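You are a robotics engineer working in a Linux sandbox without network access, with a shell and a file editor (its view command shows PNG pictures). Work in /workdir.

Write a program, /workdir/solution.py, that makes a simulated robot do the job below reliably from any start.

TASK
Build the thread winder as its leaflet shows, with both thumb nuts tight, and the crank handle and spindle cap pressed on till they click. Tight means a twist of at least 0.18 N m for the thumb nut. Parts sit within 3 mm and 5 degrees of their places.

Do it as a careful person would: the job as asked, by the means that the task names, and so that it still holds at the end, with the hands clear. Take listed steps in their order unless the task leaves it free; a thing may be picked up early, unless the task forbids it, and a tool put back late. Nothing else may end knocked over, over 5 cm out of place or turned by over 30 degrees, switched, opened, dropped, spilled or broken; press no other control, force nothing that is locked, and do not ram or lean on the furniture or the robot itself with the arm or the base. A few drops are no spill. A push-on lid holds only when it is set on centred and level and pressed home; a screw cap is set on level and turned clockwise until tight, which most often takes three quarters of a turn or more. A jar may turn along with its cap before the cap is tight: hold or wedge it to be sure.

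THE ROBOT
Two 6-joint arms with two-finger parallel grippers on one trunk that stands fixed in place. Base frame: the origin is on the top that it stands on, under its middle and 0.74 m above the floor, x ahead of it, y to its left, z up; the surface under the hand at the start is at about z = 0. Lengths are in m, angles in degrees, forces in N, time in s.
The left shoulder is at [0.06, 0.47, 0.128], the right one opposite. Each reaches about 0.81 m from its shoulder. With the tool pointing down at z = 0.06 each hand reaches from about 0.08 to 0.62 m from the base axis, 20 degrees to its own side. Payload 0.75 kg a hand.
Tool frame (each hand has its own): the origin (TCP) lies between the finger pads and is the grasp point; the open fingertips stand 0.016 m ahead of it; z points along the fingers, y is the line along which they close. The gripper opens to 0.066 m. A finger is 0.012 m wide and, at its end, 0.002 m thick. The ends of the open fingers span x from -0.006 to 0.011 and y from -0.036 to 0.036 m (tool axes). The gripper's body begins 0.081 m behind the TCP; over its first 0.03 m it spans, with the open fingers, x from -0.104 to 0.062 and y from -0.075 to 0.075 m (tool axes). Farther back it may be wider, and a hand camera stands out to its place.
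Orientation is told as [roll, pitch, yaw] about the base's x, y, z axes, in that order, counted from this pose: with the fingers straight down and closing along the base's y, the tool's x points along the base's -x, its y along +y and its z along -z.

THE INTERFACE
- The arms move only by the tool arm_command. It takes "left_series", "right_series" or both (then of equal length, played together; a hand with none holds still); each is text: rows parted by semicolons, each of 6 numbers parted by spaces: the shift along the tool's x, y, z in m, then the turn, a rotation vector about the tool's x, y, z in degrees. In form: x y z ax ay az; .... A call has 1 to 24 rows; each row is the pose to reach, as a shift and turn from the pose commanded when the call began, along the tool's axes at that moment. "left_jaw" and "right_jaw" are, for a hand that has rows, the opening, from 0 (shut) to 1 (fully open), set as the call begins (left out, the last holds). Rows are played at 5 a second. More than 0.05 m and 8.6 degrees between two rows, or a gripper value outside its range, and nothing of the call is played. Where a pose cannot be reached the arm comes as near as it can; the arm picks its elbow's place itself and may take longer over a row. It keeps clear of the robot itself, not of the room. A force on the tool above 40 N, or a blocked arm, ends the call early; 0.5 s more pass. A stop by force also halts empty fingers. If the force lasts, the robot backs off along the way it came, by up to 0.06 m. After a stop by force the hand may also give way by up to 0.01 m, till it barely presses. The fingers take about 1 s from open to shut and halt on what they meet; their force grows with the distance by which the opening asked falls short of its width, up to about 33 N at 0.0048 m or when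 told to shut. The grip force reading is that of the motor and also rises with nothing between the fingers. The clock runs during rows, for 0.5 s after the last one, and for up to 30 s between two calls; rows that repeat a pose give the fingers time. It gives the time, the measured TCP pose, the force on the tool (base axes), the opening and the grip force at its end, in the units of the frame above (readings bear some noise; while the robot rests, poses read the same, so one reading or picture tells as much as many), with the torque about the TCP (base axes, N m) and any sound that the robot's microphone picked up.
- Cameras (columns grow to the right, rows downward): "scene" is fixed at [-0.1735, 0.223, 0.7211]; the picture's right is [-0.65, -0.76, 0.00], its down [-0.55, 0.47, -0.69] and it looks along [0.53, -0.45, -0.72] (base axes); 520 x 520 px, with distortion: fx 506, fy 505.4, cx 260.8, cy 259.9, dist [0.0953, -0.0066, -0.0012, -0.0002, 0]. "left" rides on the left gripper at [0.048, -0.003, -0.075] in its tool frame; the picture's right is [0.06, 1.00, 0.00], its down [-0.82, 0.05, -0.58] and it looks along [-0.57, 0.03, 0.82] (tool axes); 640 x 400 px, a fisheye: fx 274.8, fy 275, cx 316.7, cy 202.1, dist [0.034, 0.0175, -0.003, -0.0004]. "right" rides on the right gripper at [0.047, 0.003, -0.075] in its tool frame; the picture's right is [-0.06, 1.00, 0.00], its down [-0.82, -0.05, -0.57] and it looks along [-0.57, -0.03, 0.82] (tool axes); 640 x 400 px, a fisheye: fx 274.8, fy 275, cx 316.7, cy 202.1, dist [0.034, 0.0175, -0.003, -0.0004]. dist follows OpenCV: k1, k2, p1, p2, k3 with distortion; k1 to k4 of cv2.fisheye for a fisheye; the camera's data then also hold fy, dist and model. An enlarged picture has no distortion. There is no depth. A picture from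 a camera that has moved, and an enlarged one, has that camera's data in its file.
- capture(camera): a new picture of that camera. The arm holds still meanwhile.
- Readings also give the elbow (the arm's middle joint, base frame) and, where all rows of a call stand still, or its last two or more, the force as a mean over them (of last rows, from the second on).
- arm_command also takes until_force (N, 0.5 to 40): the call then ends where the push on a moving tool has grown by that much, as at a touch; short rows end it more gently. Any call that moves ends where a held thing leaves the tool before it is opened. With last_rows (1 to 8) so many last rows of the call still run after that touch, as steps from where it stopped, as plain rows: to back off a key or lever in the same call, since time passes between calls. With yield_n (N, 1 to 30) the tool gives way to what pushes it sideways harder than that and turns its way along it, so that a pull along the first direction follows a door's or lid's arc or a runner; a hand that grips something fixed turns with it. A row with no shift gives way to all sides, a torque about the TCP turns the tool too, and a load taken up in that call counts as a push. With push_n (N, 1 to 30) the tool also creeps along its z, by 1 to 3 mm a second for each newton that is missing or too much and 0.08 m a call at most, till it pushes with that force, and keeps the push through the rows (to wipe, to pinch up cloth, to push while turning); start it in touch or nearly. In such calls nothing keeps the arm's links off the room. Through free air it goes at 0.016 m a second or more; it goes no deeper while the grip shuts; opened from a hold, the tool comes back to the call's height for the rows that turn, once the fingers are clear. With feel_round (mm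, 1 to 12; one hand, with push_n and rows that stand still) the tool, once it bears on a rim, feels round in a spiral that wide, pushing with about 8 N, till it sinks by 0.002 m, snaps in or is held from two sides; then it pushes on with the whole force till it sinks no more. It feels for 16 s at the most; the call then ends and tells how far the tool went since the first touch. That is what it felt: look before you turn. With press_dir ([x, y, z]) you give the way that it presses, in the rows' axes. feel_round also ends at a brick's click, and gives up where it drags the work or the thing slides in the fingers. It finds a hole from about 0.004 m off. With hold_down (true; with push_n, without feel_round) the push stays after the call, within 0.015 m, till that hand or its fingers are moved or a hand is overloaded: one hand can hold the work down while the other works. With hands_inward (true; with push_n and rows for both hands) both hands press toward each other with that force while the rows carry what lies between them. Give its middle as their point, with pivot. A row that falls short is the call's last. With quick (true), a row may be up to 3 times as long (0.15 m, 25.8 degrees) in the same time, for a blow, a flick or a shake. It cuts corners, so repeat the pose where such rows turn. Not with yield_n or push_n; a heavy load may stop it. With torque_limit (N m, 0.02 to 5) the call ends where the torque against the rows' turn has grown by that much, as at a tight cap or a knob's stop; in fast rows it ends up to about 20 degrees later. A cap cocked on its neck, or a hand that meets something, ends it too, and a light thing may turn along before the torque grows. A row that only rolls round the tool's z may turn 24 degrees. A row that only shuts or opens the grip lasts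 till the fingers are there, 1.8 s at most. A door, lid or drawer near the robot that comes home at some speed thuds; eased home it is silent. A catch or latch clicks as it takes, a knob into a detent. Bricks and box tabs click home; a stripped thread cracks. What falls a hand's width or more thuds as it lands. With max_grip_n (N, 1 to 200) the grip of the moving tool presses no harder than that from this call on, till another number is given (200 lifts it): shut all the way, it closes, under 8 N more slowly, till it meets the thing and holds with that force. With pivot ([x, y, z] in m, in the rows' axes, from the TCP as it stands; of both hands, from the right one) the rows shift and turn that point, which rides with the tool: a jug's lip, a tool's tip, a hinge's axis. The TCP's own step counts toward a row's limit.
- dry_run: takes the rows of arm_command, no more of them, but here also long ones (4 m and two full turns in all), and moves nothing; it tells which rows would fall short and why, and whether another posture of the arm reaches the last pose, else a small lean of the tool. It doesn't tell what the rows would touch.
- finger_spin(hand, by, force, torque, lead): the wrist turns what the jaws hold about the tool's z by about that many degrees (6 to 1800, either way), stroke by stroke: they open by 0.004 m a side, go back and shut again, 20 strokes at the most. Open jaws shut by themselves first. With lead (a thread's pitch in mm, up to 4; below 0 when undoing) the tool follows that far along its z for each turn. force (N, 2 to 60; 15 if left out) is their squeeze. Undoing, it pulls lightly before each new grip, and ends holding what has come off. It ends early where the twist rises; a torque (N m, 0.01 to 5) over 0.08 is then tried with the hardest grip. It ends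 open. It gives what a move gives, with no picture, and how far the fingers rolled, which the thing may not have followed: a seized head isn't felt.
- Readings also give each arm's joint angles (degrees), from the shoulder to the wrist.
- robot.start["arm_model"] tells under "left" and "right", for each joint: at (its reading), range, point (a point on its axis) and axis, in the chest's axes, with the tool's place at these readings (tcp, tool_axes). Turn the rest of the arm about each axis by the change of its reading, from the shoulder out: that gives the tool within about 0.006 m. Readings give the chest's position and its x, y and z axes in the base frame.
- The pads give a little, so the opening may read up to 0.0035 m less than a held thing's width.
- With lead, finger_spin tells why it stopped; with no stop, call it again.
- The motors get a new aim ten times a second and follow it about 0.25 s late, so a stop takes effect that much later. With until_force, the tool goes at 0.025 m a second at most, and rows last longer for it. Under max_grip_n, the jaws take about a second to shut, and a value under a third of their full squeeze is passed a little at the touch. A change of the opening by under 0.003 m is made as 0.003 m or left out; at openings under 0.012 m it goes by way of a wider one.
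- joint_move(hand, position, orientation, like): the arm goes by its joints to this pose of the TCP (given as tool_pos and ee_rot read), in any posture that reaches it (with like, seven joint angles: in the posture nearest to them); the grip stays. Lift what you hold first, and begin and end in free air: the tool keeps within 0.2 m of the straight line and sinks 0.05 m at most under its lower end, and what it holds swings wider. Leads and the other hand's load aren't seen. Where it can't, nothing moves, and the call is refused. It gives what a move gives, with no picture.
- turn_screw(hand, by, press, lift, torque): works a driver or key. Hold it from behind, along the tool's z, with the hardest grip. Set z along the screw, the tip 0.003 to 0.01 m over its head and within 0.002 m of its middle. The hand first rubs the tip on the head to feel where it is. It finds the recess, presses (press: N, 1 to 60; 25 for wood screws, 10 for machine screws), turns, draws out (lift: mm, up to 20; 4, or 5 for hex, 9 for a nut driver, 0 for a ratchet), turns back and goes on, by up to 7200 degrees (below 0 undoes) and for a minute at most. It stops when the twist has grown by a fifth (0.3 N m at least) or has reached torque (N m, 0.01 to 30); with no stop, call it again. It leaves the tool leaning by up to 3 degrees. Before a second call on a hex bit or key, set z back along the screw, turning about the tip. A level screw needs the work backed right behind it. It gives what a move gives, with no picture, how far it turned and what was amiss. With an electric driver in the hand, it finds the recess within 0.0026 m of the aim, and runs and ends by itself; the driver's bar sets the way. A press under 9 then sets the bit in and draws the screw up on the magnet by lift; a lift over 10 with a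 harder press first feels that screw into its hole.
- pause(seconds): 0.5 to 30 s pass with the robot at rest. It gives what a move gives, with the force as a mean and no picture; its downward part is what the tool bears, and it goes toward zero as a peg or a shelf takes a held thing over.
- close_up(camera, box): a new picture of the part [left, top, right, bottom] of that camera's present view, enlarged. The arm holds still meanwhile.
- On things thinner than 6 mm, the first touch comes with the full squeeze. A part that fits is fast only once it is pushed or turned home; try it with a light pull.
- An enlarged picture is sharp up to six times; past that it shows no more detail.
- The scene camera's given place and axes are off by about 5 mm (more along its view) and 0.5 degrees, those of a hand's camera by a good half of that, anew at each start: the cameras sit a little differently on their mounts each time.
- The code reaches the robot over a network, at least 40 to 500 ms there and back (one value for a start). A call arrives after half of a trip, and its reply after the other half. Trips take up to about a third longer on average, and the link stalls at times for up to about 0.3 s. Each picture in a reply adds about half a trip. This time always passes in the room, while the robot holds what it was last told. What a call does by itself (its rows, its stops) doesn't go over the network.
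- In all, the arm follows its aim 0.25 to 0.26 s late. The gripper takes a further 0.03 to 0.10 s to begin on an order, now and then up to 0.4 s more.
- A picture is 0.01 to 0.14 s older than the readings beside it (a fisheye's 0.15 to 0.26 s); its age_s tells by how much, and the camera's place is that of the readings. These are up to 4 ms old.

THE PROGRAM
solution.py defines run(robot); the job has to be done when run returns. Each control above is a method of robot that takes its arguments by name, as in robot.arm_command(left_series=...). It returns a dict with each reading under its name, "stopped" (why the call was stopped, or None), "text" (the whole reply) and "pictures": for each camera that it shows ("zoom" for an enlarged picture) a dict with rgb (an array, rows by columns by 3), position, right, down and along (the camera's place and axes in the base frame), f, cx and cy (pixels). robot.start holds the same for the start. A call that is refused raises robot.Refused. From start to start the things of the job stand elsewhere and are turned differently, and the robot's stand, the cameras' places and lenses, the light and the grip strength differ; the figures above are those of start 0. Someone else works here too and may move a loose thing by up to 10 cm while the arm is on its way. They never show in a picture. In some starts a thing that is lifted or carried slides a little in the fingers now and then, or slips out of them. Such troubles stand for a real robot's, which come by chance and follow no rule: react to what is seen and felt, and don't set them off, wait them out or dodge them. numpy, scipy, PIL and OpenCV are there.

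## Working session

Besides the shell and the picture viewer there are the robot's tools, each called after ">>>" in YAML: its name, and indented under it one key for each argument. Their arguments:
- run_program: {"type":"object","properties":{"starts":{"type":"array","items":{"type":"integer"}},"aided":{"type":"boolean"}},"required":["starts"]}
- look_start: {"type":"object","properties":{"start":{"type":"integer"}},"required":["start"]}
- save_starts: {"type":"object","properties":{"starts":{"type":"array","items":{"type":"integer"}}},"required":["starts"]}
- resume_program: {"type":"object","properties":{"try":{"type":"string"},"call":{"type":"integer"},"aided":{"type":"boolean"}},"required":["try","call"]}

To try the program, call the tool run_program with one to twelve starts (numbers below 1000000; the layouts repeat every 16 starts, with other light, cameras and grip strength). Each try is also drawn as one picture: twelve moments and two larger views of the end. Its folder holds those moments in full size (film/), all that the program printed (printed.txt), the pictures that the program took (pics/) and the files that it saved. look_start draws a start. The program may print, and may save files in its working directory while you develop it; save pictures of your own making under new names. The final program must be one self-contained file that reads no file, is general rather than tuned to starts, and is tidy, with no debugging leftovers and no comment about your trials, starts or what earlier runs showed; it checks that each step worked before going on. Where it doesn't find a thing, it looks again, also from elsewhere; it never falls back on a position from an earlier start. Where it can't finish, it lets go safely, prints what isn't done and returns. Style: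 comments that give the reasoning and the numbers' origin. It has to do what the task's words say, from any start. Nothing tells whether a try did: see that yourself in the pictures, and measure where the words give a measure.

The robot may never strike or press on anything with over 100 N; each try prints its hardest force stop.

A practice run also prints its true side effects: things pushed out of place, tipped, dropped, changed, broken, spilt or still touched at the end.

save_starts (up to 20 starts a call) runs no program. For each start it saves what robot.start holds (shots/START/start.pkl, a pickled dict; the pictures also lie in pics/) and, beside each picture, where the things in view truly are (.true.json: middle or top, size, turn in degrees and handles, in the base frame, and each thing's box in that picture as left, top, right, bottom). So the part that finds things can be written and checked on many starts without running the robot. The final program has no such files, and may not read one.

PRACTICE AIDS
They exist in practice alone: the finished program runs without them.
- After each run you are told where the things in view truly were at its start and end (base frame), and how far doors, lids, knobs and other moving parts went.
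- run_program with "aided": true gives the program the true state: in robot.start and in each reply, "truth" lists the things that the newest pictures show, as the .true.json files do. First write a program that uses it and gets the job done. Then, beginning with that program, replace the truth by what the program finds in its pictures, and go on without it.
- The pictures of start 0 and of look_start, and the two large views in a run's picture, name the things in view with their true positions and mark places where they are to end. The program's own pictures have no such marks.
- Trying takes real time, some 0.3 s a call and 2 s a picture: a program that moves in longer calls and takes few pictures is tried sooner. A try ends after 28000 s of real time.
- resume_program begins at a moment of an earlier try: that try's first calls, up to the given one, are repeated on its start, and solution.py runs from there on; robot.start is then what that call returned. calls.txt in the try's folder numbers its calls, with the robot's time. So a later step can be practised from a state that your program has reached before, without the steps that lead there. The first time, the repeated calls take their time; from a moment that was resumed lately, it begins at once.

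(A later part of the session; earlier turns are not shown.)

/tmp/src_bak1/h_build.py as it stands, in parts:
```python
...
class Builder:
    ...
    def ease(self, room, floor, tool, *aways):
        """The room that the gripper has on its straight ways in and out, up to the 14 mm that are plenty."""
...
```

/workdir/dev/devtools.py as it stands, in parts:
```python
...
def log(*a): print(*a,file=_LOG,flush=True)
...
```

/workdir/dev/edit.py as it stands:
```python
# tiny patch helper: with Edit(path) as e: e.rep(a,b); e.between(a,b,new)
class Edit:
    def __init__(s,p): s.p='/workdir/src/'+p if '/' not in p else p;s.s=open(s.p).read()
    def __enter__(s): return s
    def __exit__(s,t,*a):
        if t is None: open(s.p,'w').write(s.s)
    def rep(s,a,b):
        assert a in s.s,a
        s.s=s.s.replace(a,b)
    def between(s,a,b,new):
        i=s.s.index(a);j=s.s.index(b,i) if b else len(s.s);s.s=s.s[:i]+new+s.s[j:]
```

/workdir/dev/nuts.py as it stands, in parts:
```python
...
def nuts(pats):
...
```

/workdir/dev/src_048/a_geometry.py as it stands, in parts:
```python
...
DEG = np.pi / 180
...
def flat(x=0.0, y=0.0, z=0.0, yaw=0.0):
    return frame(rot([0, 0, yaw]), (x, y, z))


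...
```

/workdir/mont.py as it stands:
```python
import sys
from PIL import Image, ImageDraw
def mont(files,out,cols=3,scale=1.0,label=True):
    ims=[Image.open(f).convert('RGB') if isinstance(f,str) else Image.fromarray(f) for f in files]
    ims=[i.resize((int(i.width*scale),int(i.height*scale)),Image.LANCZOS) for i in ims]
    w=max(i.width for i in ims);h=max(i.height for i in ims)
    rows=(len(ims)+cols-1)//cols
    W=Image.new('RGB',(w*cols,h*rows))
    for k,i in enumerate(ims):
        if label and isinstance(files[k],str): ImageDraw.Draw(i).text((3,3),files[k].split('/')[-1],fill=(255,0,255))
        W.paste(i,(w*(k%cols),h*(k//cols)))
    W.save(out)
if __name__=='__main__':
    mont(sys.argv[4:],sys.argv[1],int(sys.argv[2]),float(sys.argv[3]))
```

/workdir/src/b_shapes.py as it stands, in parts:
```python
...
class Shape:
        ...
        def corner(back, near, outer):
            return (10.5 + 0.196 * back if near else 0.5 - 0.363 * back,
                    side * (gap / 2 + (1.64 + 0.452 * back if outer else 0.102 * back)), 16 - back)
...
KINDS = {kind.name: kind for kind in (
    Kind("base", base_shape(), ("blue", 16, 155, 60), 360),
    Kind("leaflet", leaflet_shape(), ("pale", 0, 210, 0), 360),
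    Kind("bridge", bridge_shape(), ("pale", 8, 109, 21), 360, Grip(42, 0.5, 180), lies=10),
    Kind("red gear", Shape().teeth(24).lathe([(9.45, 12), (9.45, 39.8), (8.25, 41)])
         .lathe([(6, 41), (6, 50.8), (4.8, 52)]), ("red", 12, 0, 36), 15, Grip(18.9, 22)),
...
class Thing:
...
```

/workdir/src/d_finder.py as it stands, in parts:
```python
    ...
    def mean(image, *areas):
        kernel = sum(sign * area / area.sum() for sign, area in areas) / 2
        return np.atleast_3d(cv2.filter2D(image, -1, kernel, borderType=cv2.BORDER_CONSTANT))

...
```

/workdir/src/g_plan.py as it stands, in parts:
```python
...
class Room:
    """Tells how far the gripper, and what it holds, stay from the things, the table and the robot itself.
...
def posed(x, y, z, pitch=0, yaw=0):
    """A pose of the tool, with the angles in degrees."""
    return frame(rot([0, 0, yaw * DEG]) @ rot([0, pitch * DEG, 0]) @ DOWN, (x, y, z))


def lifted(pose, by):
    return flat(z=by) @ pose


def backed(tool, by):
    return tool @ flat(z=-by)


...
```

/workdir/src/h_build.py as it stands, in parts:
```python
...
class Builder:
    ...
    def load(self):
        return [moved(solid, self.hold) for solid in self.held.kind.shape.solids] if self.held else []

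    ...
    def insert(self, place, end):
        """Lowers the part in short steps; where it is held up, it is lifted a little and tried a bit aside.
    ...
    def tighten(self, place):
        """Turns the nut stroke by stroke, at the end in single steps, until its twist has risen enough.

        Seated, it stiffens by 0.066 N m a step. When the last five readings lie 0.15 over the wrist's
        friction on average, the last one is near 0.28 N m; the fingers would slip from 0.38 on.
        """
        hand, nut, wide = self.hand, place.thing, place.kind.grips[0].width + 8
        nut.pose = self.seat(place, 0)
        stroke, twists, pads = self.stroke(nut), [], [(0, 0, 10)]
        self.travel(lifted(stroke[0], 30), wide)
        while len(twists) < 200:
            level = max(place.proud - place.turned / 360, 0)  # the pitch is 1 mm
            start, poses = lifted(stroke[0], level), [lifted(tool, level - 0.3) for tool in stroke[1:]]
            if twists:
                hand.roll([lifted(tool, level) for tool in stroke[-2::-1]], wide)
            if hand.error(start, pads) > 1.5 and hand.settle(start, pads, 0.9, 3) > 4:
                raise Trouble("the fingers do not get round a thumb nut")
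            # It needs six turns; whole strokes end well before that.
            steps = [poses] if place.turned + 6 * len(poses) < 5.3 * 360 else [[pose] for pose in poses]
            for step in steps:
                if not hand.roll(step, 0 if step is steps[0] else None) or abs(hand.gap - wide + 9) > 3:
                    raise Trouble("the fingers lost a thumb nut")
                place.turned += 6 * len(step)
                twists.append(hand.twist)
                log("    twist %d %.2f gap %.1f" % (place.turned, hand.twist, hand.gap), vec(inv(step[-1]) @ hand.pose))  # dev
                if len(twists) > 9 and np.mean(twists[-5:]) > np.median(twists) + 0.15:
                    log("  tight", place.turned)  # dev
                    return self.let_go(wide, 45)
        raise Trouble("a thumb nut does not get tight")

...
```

```bash
cd /workdir; f=runs/051_start94; grep -n "snap\|placed\|TROUBLE\|  down \[" $f/log.txt | sed -n '/call 236/,/call 646/p' | head -30; sed -n '/placed thumb nut \[-0.07/,/call 308/p' $f/log.txt | cut -c1-260; sed -n '/NUT 2964/,/NUT 114 1 0.22/p' $f/log.txt | grep -v "play\|candidate\|route" | cut -c1-250
```

```text
319:  TROUBLE thumb nut the thumb nut slipped out of the fingers call 236
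341:    snap 26 base
360:    snap 27 thumb nut
373:    snap 28 thumb nut
375:    snap 29 base
391:    snap 30 thumb nut
392:  down [-0.36  1.25  7.01  0.23 -0.04  0.02]
396:    snap 31 base
398:    snap 32 thumb nut
399:  placed thumb nut [-0.07 -0.55 -2.48 -0.21 -0.03  1.89]
415:  TROUBLE thumb nut the fingers lost a thumb nut call 308
429:    snap 33 base
452:  TROUBLE thumb nut the fingers lost a thumb nut call 333
466:    snap 34 base
998:    snap 35 base
1000:    snap 36 thumb nut
1001:  placed thumb nut [ -0.27   0.47  -2.17  -0.1   -0.39 -69.46]
1009:    snap 37 thumb nut
1010:  TROUBLE thumb nut the thumb nut is not where it should be call 646
  placed thumb nut [-0.07 -0.55 -2.48 -0.21 -0.03  1.89]
  stroke runs [(-166, 170)]
    route rise 0 spare 3.6 ends [43.3  17.91]
      play 16 t 473.1 F [1.1, 3.0, -0.7] gap 33.0 off [ 0.03  0.05 -0.12 -0.03 -0.19  0.41] 
      play 5 t 474.7 F [0.7, 0.8, -0.8] gap 33.0 off [ 0.02  0.12 -0.22  0.02  0.07  0.11] 
      play 3 t 475.9 F [0.0, 1.2, -1.5] gap 33.0 off [ 0.04  0.09  0.03  0.02 -0.16  0.03] 
    settle [0.92 0.5 ] sag [-0.02  1.    0.57 -0.06  0.05  0.05]
      play 22 t 481.1 F [2.3, 2.0, -1.3] gap 25.2 off [ 0.08  0.09 -0.2   0.    0.08 -0.74] 
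NUT 114 1 0.09 25.2 20.0 -103.0 6.6 29.2 None
      play 22 t 486.5 F [2.6, 5.3, 0.8] gap 34.2 off [-0.22  0.1  -0.34 -0.1   0.03  0.32] 
      play 3 t 487.7 F [1.6, 3.0, -0.5] gap 34.2 off [ 0.21  0.07 -0.05 -0.08 -0.   -0.06] 
      play 3 t 488.9 F [3.2, 6.0, -0.8] gap 34.2 off [ 0.14  0.06 -0.06 -0.07 -0.34 -0.04] 
      play 3 t 490.1 F [-1.1, -2.6, -2.0] gap 34.2 off [-0.18  0.03  0.07  0.24  0.2  -0.07] 
      play 3 t 491.3 F [2.5, 6.3, -0.7] gap 34.2 off [-0.1   0.06 -0.01 -0.2  -0.19 -0.12] 
    settle [1.35 1.75 1.3  1.58] sag [ 0.01  1.04  0.57 -0.09  0.05 -0.  ]
      play 22 t 496.5 F [1.3, 1.3, 2.5] gap 13.7 off [ 0.19 -0.07 -0.2  -0.08  0.18 -0.5 ] 
  TROUBLE thumb nut the fingers lost a thumb nut call 308
NUT 2964 0 0.16 25.2 172.0 -103.0 6.7 28.8 None
    fit base 1 share 0.98 n 54 moved [-0.08 -0.36 -0.45  0.02  0.09 -0.15] sd [0.31 0.89 1.   0.29 0.24 0.21]
    snap 35 base
    fit thumb nut 1 share 0.81 n 101 moved [-0.26  0.38 -1.65 -0.28 -0.27 -0.18] sd [0.16 0.21 0.33 0.59 0.65 1.14]
    snap 36 thumb nut
  placed thumb nut [ -0.27   0.47  -2.17  -0.1   -0.39 -69.46]
=== step 7 thumb nut call 640 t 1040.6 cpu 111
  choose thumb nut score 10.3 grip,pitch,turn,end,src,dst [  0.    -8.   180.   330.    13.34  12.43] at [ 464.89 -141.86    0.63]
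  TRUE MOVE thumb nut [ 456. -139.    7.] -> [428. -62.   7.] call 644
    fit thumb nut 1 share 0.14 n 132 moved [-0.07  6.48 -0.92 -0.04 -0.01 -0.14] sd [0.29 0.32 1.3  0.5  0.5  2.56]
    snap 37 thumb nut
  TROUBLE thumb nut the thumb nut is not where it should be call 646
    fit base 1 share 0.66 n 2067 moved [ 0.02  0.46  0.02 -0.02 -0.22  0.1 ] sd [0.14 0.11 0.32 0.09 0.09 0.06]
    snap 38 base
  survey: missing [] [('rest', 390.0, -196.0), ('leaflet', 503.0, -225.0), ('red gear', 152.0, 26.0), ('white gear', 302.0, 26.0), ('green gear', 436.0, 77.0), ('spool', 379.0, -365.0), ('core', 266.0, -431.0), ('crank', 189.0, -478.0), ('cap', 285.0
  choose thumb nut score 12.4 grip,pitch,turn,end,src,dst [ 0.    0.   90.   60.   13.81 12.45] at [438.2  -63.9    1.49]
    fit thumb nut 1 share 0.84 n 140 moved [-0.02  0.02 -0.03  0.06  0.07  0.03] sd [0.12 0.21 0.56 0.46 0.47 1.39]
    snap 39 thumb nut
    settle [2.2  0.64] sag [ 0.07  1.08  0.59 -0.05  0.11  0.01]
  gripped 25.2 29.1
    vantage 37 cost 0.35 (0, -25, 0)
  SLIDE thumb nut -4.3 true [0.23, -0.29, 0.072] [0.065, 0.079] in travel call 687 gap 25.2
    fit thumb nut 1 share 0.63 n 127 moved [-0.13 -0.53 -3.25  1.31 -0.38 -1.09] sd [0.19 0.22 0.36 0.65 0.86 1.2 ]
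    snap 40 thumb nut
    fit base 1 share 0.72 n 315 moved [-0.52 -0.09  0.43 -0.03  0.37  0.07] sd [0.25 0.24 0.49 0.2  0.26 0.15]
    snap 41 base
    settle [1.45 0.51] sag [ 0.09  0.86  0.58 -0.08  0.04 -0.01]
    down 10.1 [-0.35  2.02 13.22  0.36  0.08  0.02]
    fit thumb nut 1 share 0.81 n 126 moved [-0.06  0.13 -0.4   0.    0.23 -0.05] sd [0.15 0.2  0.28 0.59 0.72 1.06]
    snap 42 thumb nut
    slid? thumb nut [-0.14  0.01  0.4  -0.23 -0.01  0.04]
    down 5.6 [-0.42  4.1  11.54  1.26  0.11  0.04]
    fit thumb nut 1 share 0.36 n 127 moved [-0.   -0.24  0.17 -3.19 -0.01 -0.61] sd [0.22 0.31 0.39 0.95 1.02 1.7 ]
    fit thumb nut 4 share 0.82 n 125 moved [ -0.06  -1.76   0.69 -11.15   0.14  -0.31] sd [0.13 0.25 0.27 0.5  0.6  1.12]
    snap 43 thumb nut
    slid? thumb nut [-0.31  0.01 -0.14 -0.38 11.14  0.36]
    vantage 37 cost 0.36 (14, 0, 0)
    fit thumb nut 1 share 0.87 n 125 moved [ 0.03  0.01 -0.05 -0.03 -0.07 -0.09] sd [0.13 0.26 0.28 0.51 0.6  1.12]
    snap 44 thumb nut
    fit base 1 share 0.78 n 281 moved [-0.37  0.28  0.77  0.22  0.27  0.13] sd [0.22 0.22 0.4  0.18 0.22 0.17]
    snap 45 base
    settle [0.64 0.85 0.82 1.09 0.76 1.01] sag [ 0.08  0.55  0.49 -0.08  0.15  0.19]
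    down 10.1 [-0.07 -0.02 10.9   0.04  0.07  0.18]
    down 5.6 [-0.21 -0.58  6.9   0.04  0.09  0.19]
    down 3.6 [-0.21 -0.42  6.6   0.13  0.18  0.31]
    fit thumb nut 1 share 0.84 n 125 moved [ 0.02 -0.35  0.34 -0.62 -0.12 -0.23] sd [0.13 0.26 0.27 0.5  0.58 1.11]
    snap 46 thumb nut
  down [-0.26 -0.69  6.94 -0.48  0.06  0.08]
    fit base 1 share 0.81 n 252 moved [ 0.33 -0.21  0.18  0.12 -0.27 -0.1 ] sd [0.3  0.24 0.44 0.25 0.24 0.18]
    snap 47 base
    fit thumb nut 1 share 0.80 n 140 moved [-0.02 -0.03  0.04 -0.04  0.11  0.03] sd [0.16 0.31 0.49 0.64 0.73 1.37]
    snap 48 thumb nut
  placed thumb nut [ 0.41 -0.64  7.    0.    0.35  0.09]
  stroke runs [(-171, 170)]
    settle [0.72] sag [ 0.08  0.44  0.53 -0.08  0.1   0.2 ]
NUT 114 1 0.22 25.2 -51.0 -103.0 -5.3 29.3 None
```

```bash
cd /workdir; f=runs/051_start94/fits; python3 mont.py /tmp/a.png 3 0.7 $f/025_0* $f/027_0* $f/028_0* $f/030_0* $f/032_0* $f/036_0*; sed -n 305,322p runs/051_start94/log.txt | cut -c1-220; grep "candidate thumb" runs/051_start94/log.txt | head
```

```text
    route rise 0 spare 6.9 ends [40.48 24.94]
      play 13 t 352.2 F [-7.2, -5.7, -0.2] gap 43.4 off [-0.16 -0.37  0.23 -0.06  0.23  0.06] 
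    fit thumb nut 1 share 0.91 n 132 moved [-0.    0.03 -0.02  0.13  0.01  0.05] sd [0.13 0.16 0.56 0.48 0.49 1.5 ]
    snap 25 thumb nut
      play 3 t 354.9 F [7.3, 6.7, -0.3] gap 43.4 off [-0.05  0.38 -0.2   0.03 -0.16  0.1 ] 
      play 6 t 356.7 F [1.2, 0.8, -1.0] gap 43.4 off [ 0.02 -0.11 -0.01  0.02  0.04 -0.2 ] 
    settle [0.44] sag [-0.01  1.08  0.48  0.01 -0.04  0.03]
      play 1 t 357.9 F [3.3, 2.0, -0.1] gap 25.2 off [-0.   -0.06 -0.04  0.1  -0.02 -0.25] 
  gripped 25.2 29.1
      play 4 t 359.3 F [-1.2, -1.5, -2.3] gap 25.2 off [ 0.    0.3   0.1  -0.04  0.04 -0.09] 
    vantage 37 cost 0.45 (14, 0, 0)
    route rise 20 spare 0.8 ends [14.63 10.91]
      play 14 t 363.0 F [1.2, 2.3, -0.2] gap 0.0 off [-2.08  1.2  -1.13 -0.89 -0.1  -7.57] stopped in row 10 (right hand): the held thing left the tool; the commanded pose is now the measured one stopped in row 10 (right
  SLIDE thumb nut -62.2 true [0.374, -0.092, 0.007] [0.0, 0.013] in travel call 236 gap 0.0
  TROUBLE thumb nut the thumb nut slipped out of the fingers call 236
      play 1 t 364.0 F [1.2, 1.9, 0.1] gap 10.1 off [0. 0. 0. 0. 0. 0.] 
      play 6 t 365.9 F [-0.2, 0.5, -0.8] gap 10.1 off [ 0.05  0.14  0.1   0.09 -0.05  0.01] 
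    route rise 150 spare 58.4 ends [57.71 99.  ]
    candidate thumb nut 0.95 0.78 n 395 [ 460.92 -194.38    0.35]
    candidate thumb nut 0.94 0.78 n 428 [ 464.89 -141.46    0.69]
    candidate thumb nut 0.94 0.79 n 817 [ 460.84 -194.37    0.72]
    candidate thumb nut 0.94 0.77 n 758 [ 464.63 -141.45    1.17]
    candidate thumb nut 0.94 0.80 n 748 [ 464.79 -141.49    1.1 ]
    candidate thumb nut 0.94 0.75 n 827 [383.38 -94.3   -2.17]
    candidate thumb nut 0.95 0.79 n 428 [ 465.37 -141.72   -0.09]
    candidate thumb nut 0.96 0.83 n 428 [ 464.89 -141.86    0.63]
    candidate thumb nut 0.96 0.79 n 666 [438.2  -63.9    1.49]
```

View /tmp/a.png

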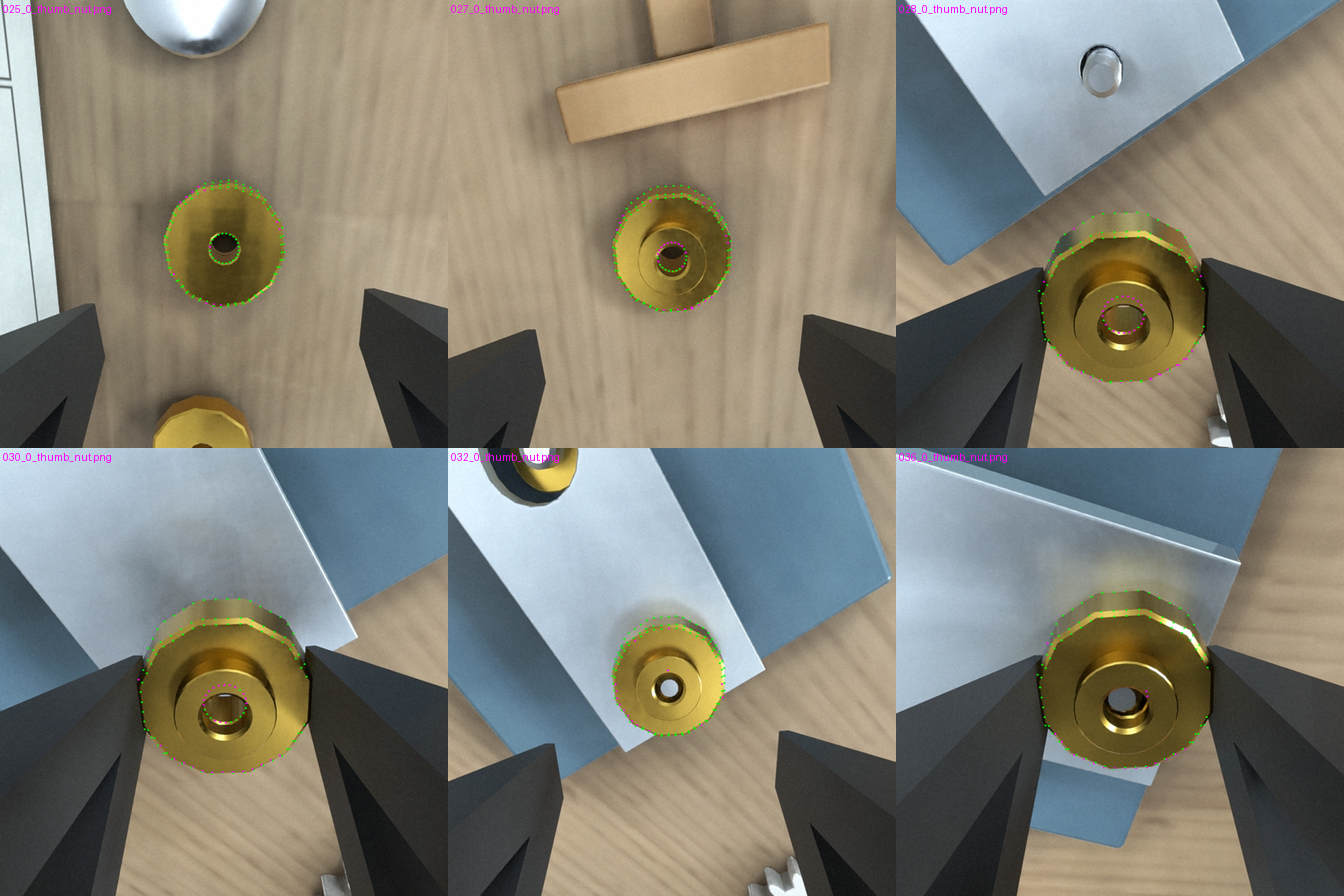

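```bash
cd /workdir; python3 - <<'E'
import glob,numpy as np,sys
sys.path.insert(0,'dev')
from nuts import nuts
# false triggers in the old runs
for th in (0.15,0.13,0.12,0.11,0.10):
    early=[]
    for n,t,g in nuts(['044','045','046','047','048','049']):
        k=[i for i in range(10,len(t)+1) if np.mean(t[i-5:i,1])>np.median(t[:i,1])+th][0]
        early.append(len(t)-k)
    print(th,np.bincount(early))
N=[]
for f in sorted(glob.glob('runs/051*/log.txt')):
    R=[]
    for l in open(f):
        w=l.split()
        if l.startswith('NUT detected'): det=len(R)
        elif l.startswith('NUT end'): N.append((np.array(R),det));R=[]
        elif l.startswith('NUT'): R.append([float(v) for v in w[1:9]])
        elif 'TROUBLE' in l or '=== step' in l: R=[]
for th,more,peak in ((0.13,7,0.2),(0.13,6,0.2),(0.12,8,0.2),(0.15,6,0.2)):
    out=[]
    for a,det in N:
        yaw=-np.unwrap(a[:,4],period=360)
        for i in range(20,len(a)+1):
            r=a[:i,2]-np.median(a[:i,2])
            if r[-5-more:-more].mean()>th and r[-more:].max()>peak: break
        out.append('%d:%d(%.2f)'%(i-det,yaw[-1]-yaw[i-1],r[-12:].max()))
    print(th,more,peak,' '.join(out))
E
```

```text
Traceback (most recent call last):
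  File "<stdin>", line 8, in <module>
IndexError: list index out of range
```

```bash
cd /workdir; python3 - <<'E'
import glob,numpy as np,sys
sys.path.insert(0,'dev')
from nuts import nuts
for th in (0.15,0.13,0.12,0.11,0.10):
    early=[]
    for n,t,g in nuts(['044','045','046','047','048','049']):
        k=([i for i in range(10,len(t)+1) if np.mean(t[i-5:i,1])>np.median(t[:i,1])+th]+[len(t)])[0]
        early.append(len(t)-k)
    print(th,np.bincount(early))
N=[]
for f in sorted(glob.glob('runs/051*/log.txt')):
    R=[]
    for l in open(f):
        w=l.split()
        if l.startswith('NUT detected'): det=len(R)
        elif l.startswith('NUT end'): N.append((np.array(R),det));R=[]
        elif l.startswith('NUT'): R.append([float(v) for v in w[1:9]])
        elif 'TROUBLE' in l or '=== step' in l: R=[]
for th,more,peak in ((0.13,7,0.2),(0.13,6,0.2),(0.12,8,0.2),(0.15,6,0.2),(0.14,7,0.2)):
    out=[]
    for a,det in N:
        yaw=-np.unwrap(a[:,4],period=360)
        for i in range(20,len(a)+1):
            r=a[:i,2]-np.median(a[:i,2])
            if r[-5-more:-more].mean()>th and r[-more:].max()>peak: break
        out.append('%d:%d(%.2f)'%(i-det,yaw[-1]-yaw[i-1],r[-12:].max()))
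    print(th,more,peak,' '.join(out))
E
```

```text
0.15 [135   1]
0.13 [69 59  4  2  0  0  0  1  0  0  0  0  0  0  0  0  0  0  0  0  0  0  0  0
  0  0  0  0  0  0  0  0  0  0  0  0  0  0  0  0  0  0  0  0  0  0  0  0
  0  0  0  0  0  0  0  0  0  0  0  0  0  1]
0.12 [42 79  8  2  0  0  2  2  0  0  0  0  0  0  0  0  0  0  0  0  0  0  0  0
  0  0  0  0  0  0  0  0  0  0  0  0  0  0  0  0  0  0  0  0  0  0  0  0
  0  0  0  0  0  0  0  0  0  0  0  0  0  1]
0.11 [25 82 16  6  0  1  3  2  0  0  0  0  0  0  0  0  0  0  0  0  0  0  0  0
  0  0  0  0  0  0  0  0  0  0  0  0  0  0  0  0  0  0  0  0  0  0  0  0
  0  0  0  0  0  0  0  0  0  0  0  0  0  0  0  0  1]
0.1 [13 70 27 16  3  0  3  2  1  0  0  0  0  0  0  0  0  0  0  0  0  0  0  0
  0  0  0  0  0  0  0  0  0  0  0  0  0  0  0  0  0  0  0  0  0  0  0  0
  0  0  0  0  0  0  0  0  0  0  0  0  0  0  0  0  0  1]
0.13 7 0.2 5:1(0.34) 6:5(0.33) 14:0(0.25) 7:1(0.37) 6:1(0.26) 7:0(0.33) 5:1(0.37) 7:1(0.41) 6:1(0.37) 7:0(0.33) 6:1(0.34)
0.13 6 0.2 4:2(0.34) 5:5(0.33) 14:0(0.25) 6:1(0.37) 5:2(0.26) 6:1(0.34) 4:1(0.37) 6:1(0.41) 5:1(0.37) 5:1(0.34) 5:1(0.34)
0.12 8 0.2 6:1(0.33) 7:5(0.33) 11:1(0.27) 8:1(0.37) 7:1(0.26) 8:0(0.33) 5:1(0.37) 8:1(0.41) 7:1(0.37) 7:0(0.33) 7:1(0.34)
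0.15 6 0.2 7:1(0.33) 6:5(0.33) 14:0(0.25) 6:1(0.37) 6:1(0.26) 7:0(0.33) 6:1(0.37) 7:1(0.41) 6:1(0.37) 6:1(0.33) 6:1(0.34)
0.14 7 0.2 8:1(0.34) 7:5(0.33) 14:0(0.25) 7:1(0.37) 7:1(0.26) 7:0(0.33) 7:1(0.44) 7:1(0.41) 7:1(0.37) 7:0(0.33) 7:1(0.34)
```

```bash
cd /workdir; cat > /tmp/p.py <<'E'
import sys
sys.path.insert(0,'dev')
from edit import Edit
with Edit('h_build.py') as e:
    e.between('''        """Turns the nut stroke by stroke''','''        hand, nut, wide =''','''        """Turns the nut stroke by stroke, at the end in single steps, until it is as tight as the fingers can make it.

        Seated, it stiffens by about 0.07 N m a step, till the fingers slide over its corners: at 0.25 to
        0.45 N m, by their strength, which the thread bears. So when five readings lie 0.14 over the wrist's
        friction on average, it gets seven more steps, which take the fingers past one more corner.
        """
''')
    e.rep('''                if len(twists) > 9 and np.mean(twists[-5:]) > np.median(twists) + 0.15:
''','''                rise = twists - np.median(twists)
                if len(rise) > 20 and rise[-12:-7].mean() > 0.14 and rise[-7:].mean() > 0.07:
''')
E
python3 /tmp/p.py
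cat > /tmp/t3.py <<'E'
exec(open('/workdir/dev/load.py').read())
def builder(path):
    st=pickle.load(open(path,'rb'))
    class R: start=st['start']
    b=Builder(R());b.hand.__dict__.update(st['hand']);b.hand.calibration.__dict__.update(st['cal'])
    b.things=[Thing(KINDS[n],T,f) for n,T,f in st['things']];return b
for path in ('runs/049_start132/state6.pkl','runs/049_start135/state6.pkl','runs/049_start139/state13.pkl'):
    b=builder(path);print(b.hand.kinematics.limits/DEG)
    room=Room(b.hand,b.things,44);t=time.time()
    for y in range(40,-701,-60):
        row=[]
        for x in range(150,451,50):
            best=[]
            for yaw in range(0,360,30):
                T=[posed(x,y,11,p,yaw)@flat(-5.5,0,-12) for p in (42,-48)]
                best.append((min(room.ease(-np.inf,t_,backed(t_,45),lifted(t_,25)) for t_ in T),yaw))
            row.append('%4d/%3d'%max(best))
        print(y,' '.join(row))
    print(time.time()-t)
E
python3 /tmp/t3.py
```

```text
[[-175. -104.    2. -175. -105. -175.]
 [ 175.   70.  178.  175.  126.  175.]]
40  -99/330  -99/330  -99/330  -99/330  -99/330  -99/330  -99/330
-20  -99/300  -99/300  -99/300  -99/300  -41/150  -99/330  -99/330
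-80  -99/270  -99/270  -92/120  -39/300  -14/120  -21/120  -99/330
-140 -108/ 90  -40/ 60  -65/ 60  -37/120  -30/120  -21/120  -80/300
-200  -72/ 90  -65/ 90  -56/ 60  -50/150  -41/270    4/ 90  -54/ 90
-260  -99/ 60  -65/ 90  -73/300  -48/ 30  -51/270  -56/ 90  -56/ 90
-320  -99/240  -99/240  -65/120  -50/180  -49/ 30  -61/ 60  -64/ 90
-380  -99/240  -66/120  -50/300  -55/240  -36/  0  -66/300  -53/300
-440  -99/210  -99/210  -54/270  -10/240  -52/ 30  -24/ 90  -17/120
-500  -99/330  -99/330  -39/240  -29/270  -40/300  -64/120  -50/330
-560  -99/330  -39/240  -65/ 30  -64/120  -38/  0    6/  0  -61/210
-620    6/210    6/240    6/270    6/180    6/  0    6/330    6/ 30
-680    6/  0    6/  0    6/270    6/  0    6/330    6/300    6/ 30
23.676585912704468
[[-175. -104.    2. -175. -105. -175.]
 [ 175.   70.  178.  175.  126.  175.]]
40  -99/330  -99/330  -99/330  -99/330  -99/330  -99/330  -99/330
-20  -99/300  -99/300  -99/300  -99/300    3/150  -99/330  -99/330
-80  -99/270  -99/270  -90/120    0/120    3/120   -3/120  -99/330
-140 -106/ 90  -42/ 60  -66/120  -40/120  -13/120  -10/120  -62/120
-200  -80/270  -71/ 90  -53/ 60  -65/180  -23/300    6/ 90  -61/120
-260  -99/240  -66/ 90  -52/210  -42/270  -20/ 90  -34/ 90  -25/ 90
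-320  -99/240  -90/270  -67/120  -39/180  -35/ 30  -46/ 60  -64/ 90
-380  -99/240  -49/120  -73/300  -51/ 60  -29/270  -58/240  -65/300
-440  -99/210  -99/210  -46/300  -61/ 60  -50/ 60  -54/300  -41/ 90
-500  -99/180  -99/330  -34/270  -42/300  -17/300  -28/120  -63/240
-560  -99/330   -9/240   -7/270    0/300  -50/  0   -7/180  -23/ 30
-620    6/ 30    6/210    6/ 30    6/270    6/  0    6/330    6/ 30
-680    6/  0    6/  0    6/270    6/  0    6/330    6/300    6/ 30
23.622716188430786
[[-175. -104.    2. -175. -105. -175.]
 [ 175.   70.  178.  175.  126.  175.]]
40  -99/330  -99/330  -99/330  -99/330  -99/330  -99/330  -99/330
-20  -99/300  -99/270  -99/300  -99/300  -30/150  -99/330  -99/330
-80  -99/270  -99/270  -86/120  -14/300    2/120  -22/120  -99/330
-140 -102/ 90  -42/ 60  -50/120  -55/120    2/120  -20/120  -81/300
-200  -70/ 90  -73/ 90  -66/300  -61/180   -6/ 90   -7/270  -51/ 90
-260  -99/ 60  -99/240  -73/300  -66/150  -33/ 90  -39/ 90  -48/ 90
-320  -99/240  -74/270  -66/ 90  -42/ 60  -26/270  -29/240  -37/270
-380  -99/240  -56/120  -64/150  -40/240  -60/ 30  -29/120  -28/270
-440  -99/210  -99/210  -77/240  -52/ 60  -59/ 30  -39/120  -31/300
-500  -99/180  -99/330  -78/ 60  -32/240  -33/330  -16/300  -66/330
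-560  -99/330   -4/240    0/270  -39/210  -14/300  -14/240  -19/270
-620    4/210  -50/210   -1/180    6/  0    6/  0    6/240    6/270
-680    6/  0    6/  0    6/  0    6/  0    6/330    6/  0    6/ 30
26.7475528717041
```

```bash
cd /workdir; ls; ls runs | tail -20; wc -l src/*; cat build.py; cat dev/r1.py
```

```text
build.py
dev
mont.py
pics
runs
shots
show.sh
solution.py
src
start0
048_start82
049_start122
049_start130
049_start132
049_start133
049_start134
049_start135
049_start136
049_start137
049_start138
049_start139
049_start140
049_start141
050_start122
051_start104
051_start108
051_start132
051_start141
051_start69
051_start94
  118 src/a_geometry.py
  282 src/b_shapes.py
  162 src/c_vision.py
  122 src/d_finder.py
   93 src/e_arm.py
  176 src/f_hand.py
  122 src/g_plan.py
  593 src/h_build.py
   19 src/i_run.py
 1687 total
"""python3 build.py [dev FILE]: joins src/ into solution.py; without 'dev' the lines marked '# dev' are left out."""
import glob,sys
dev=len(sys.argv)>1
text=''.join(open(f).read() for f in sorted(glob.glob('/workdir/src/[a-z]_*.py')))
if dev: text=open('/workdir/dev/devtools.py').read()+text+open('/workdir/dev/common.py').read()+(open(sys.argv[2]).read() if len(sys.argv)>2 else '')
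else: text=''.join(l for l in text.splitlines(True) if not l.rstrip().endswith('# dev')).rstrip()+'\n'
open('/workdir/solution.py','w').write(text);compile(text,'solution.py','exec')
def run(robot): dev_run(robot)
```

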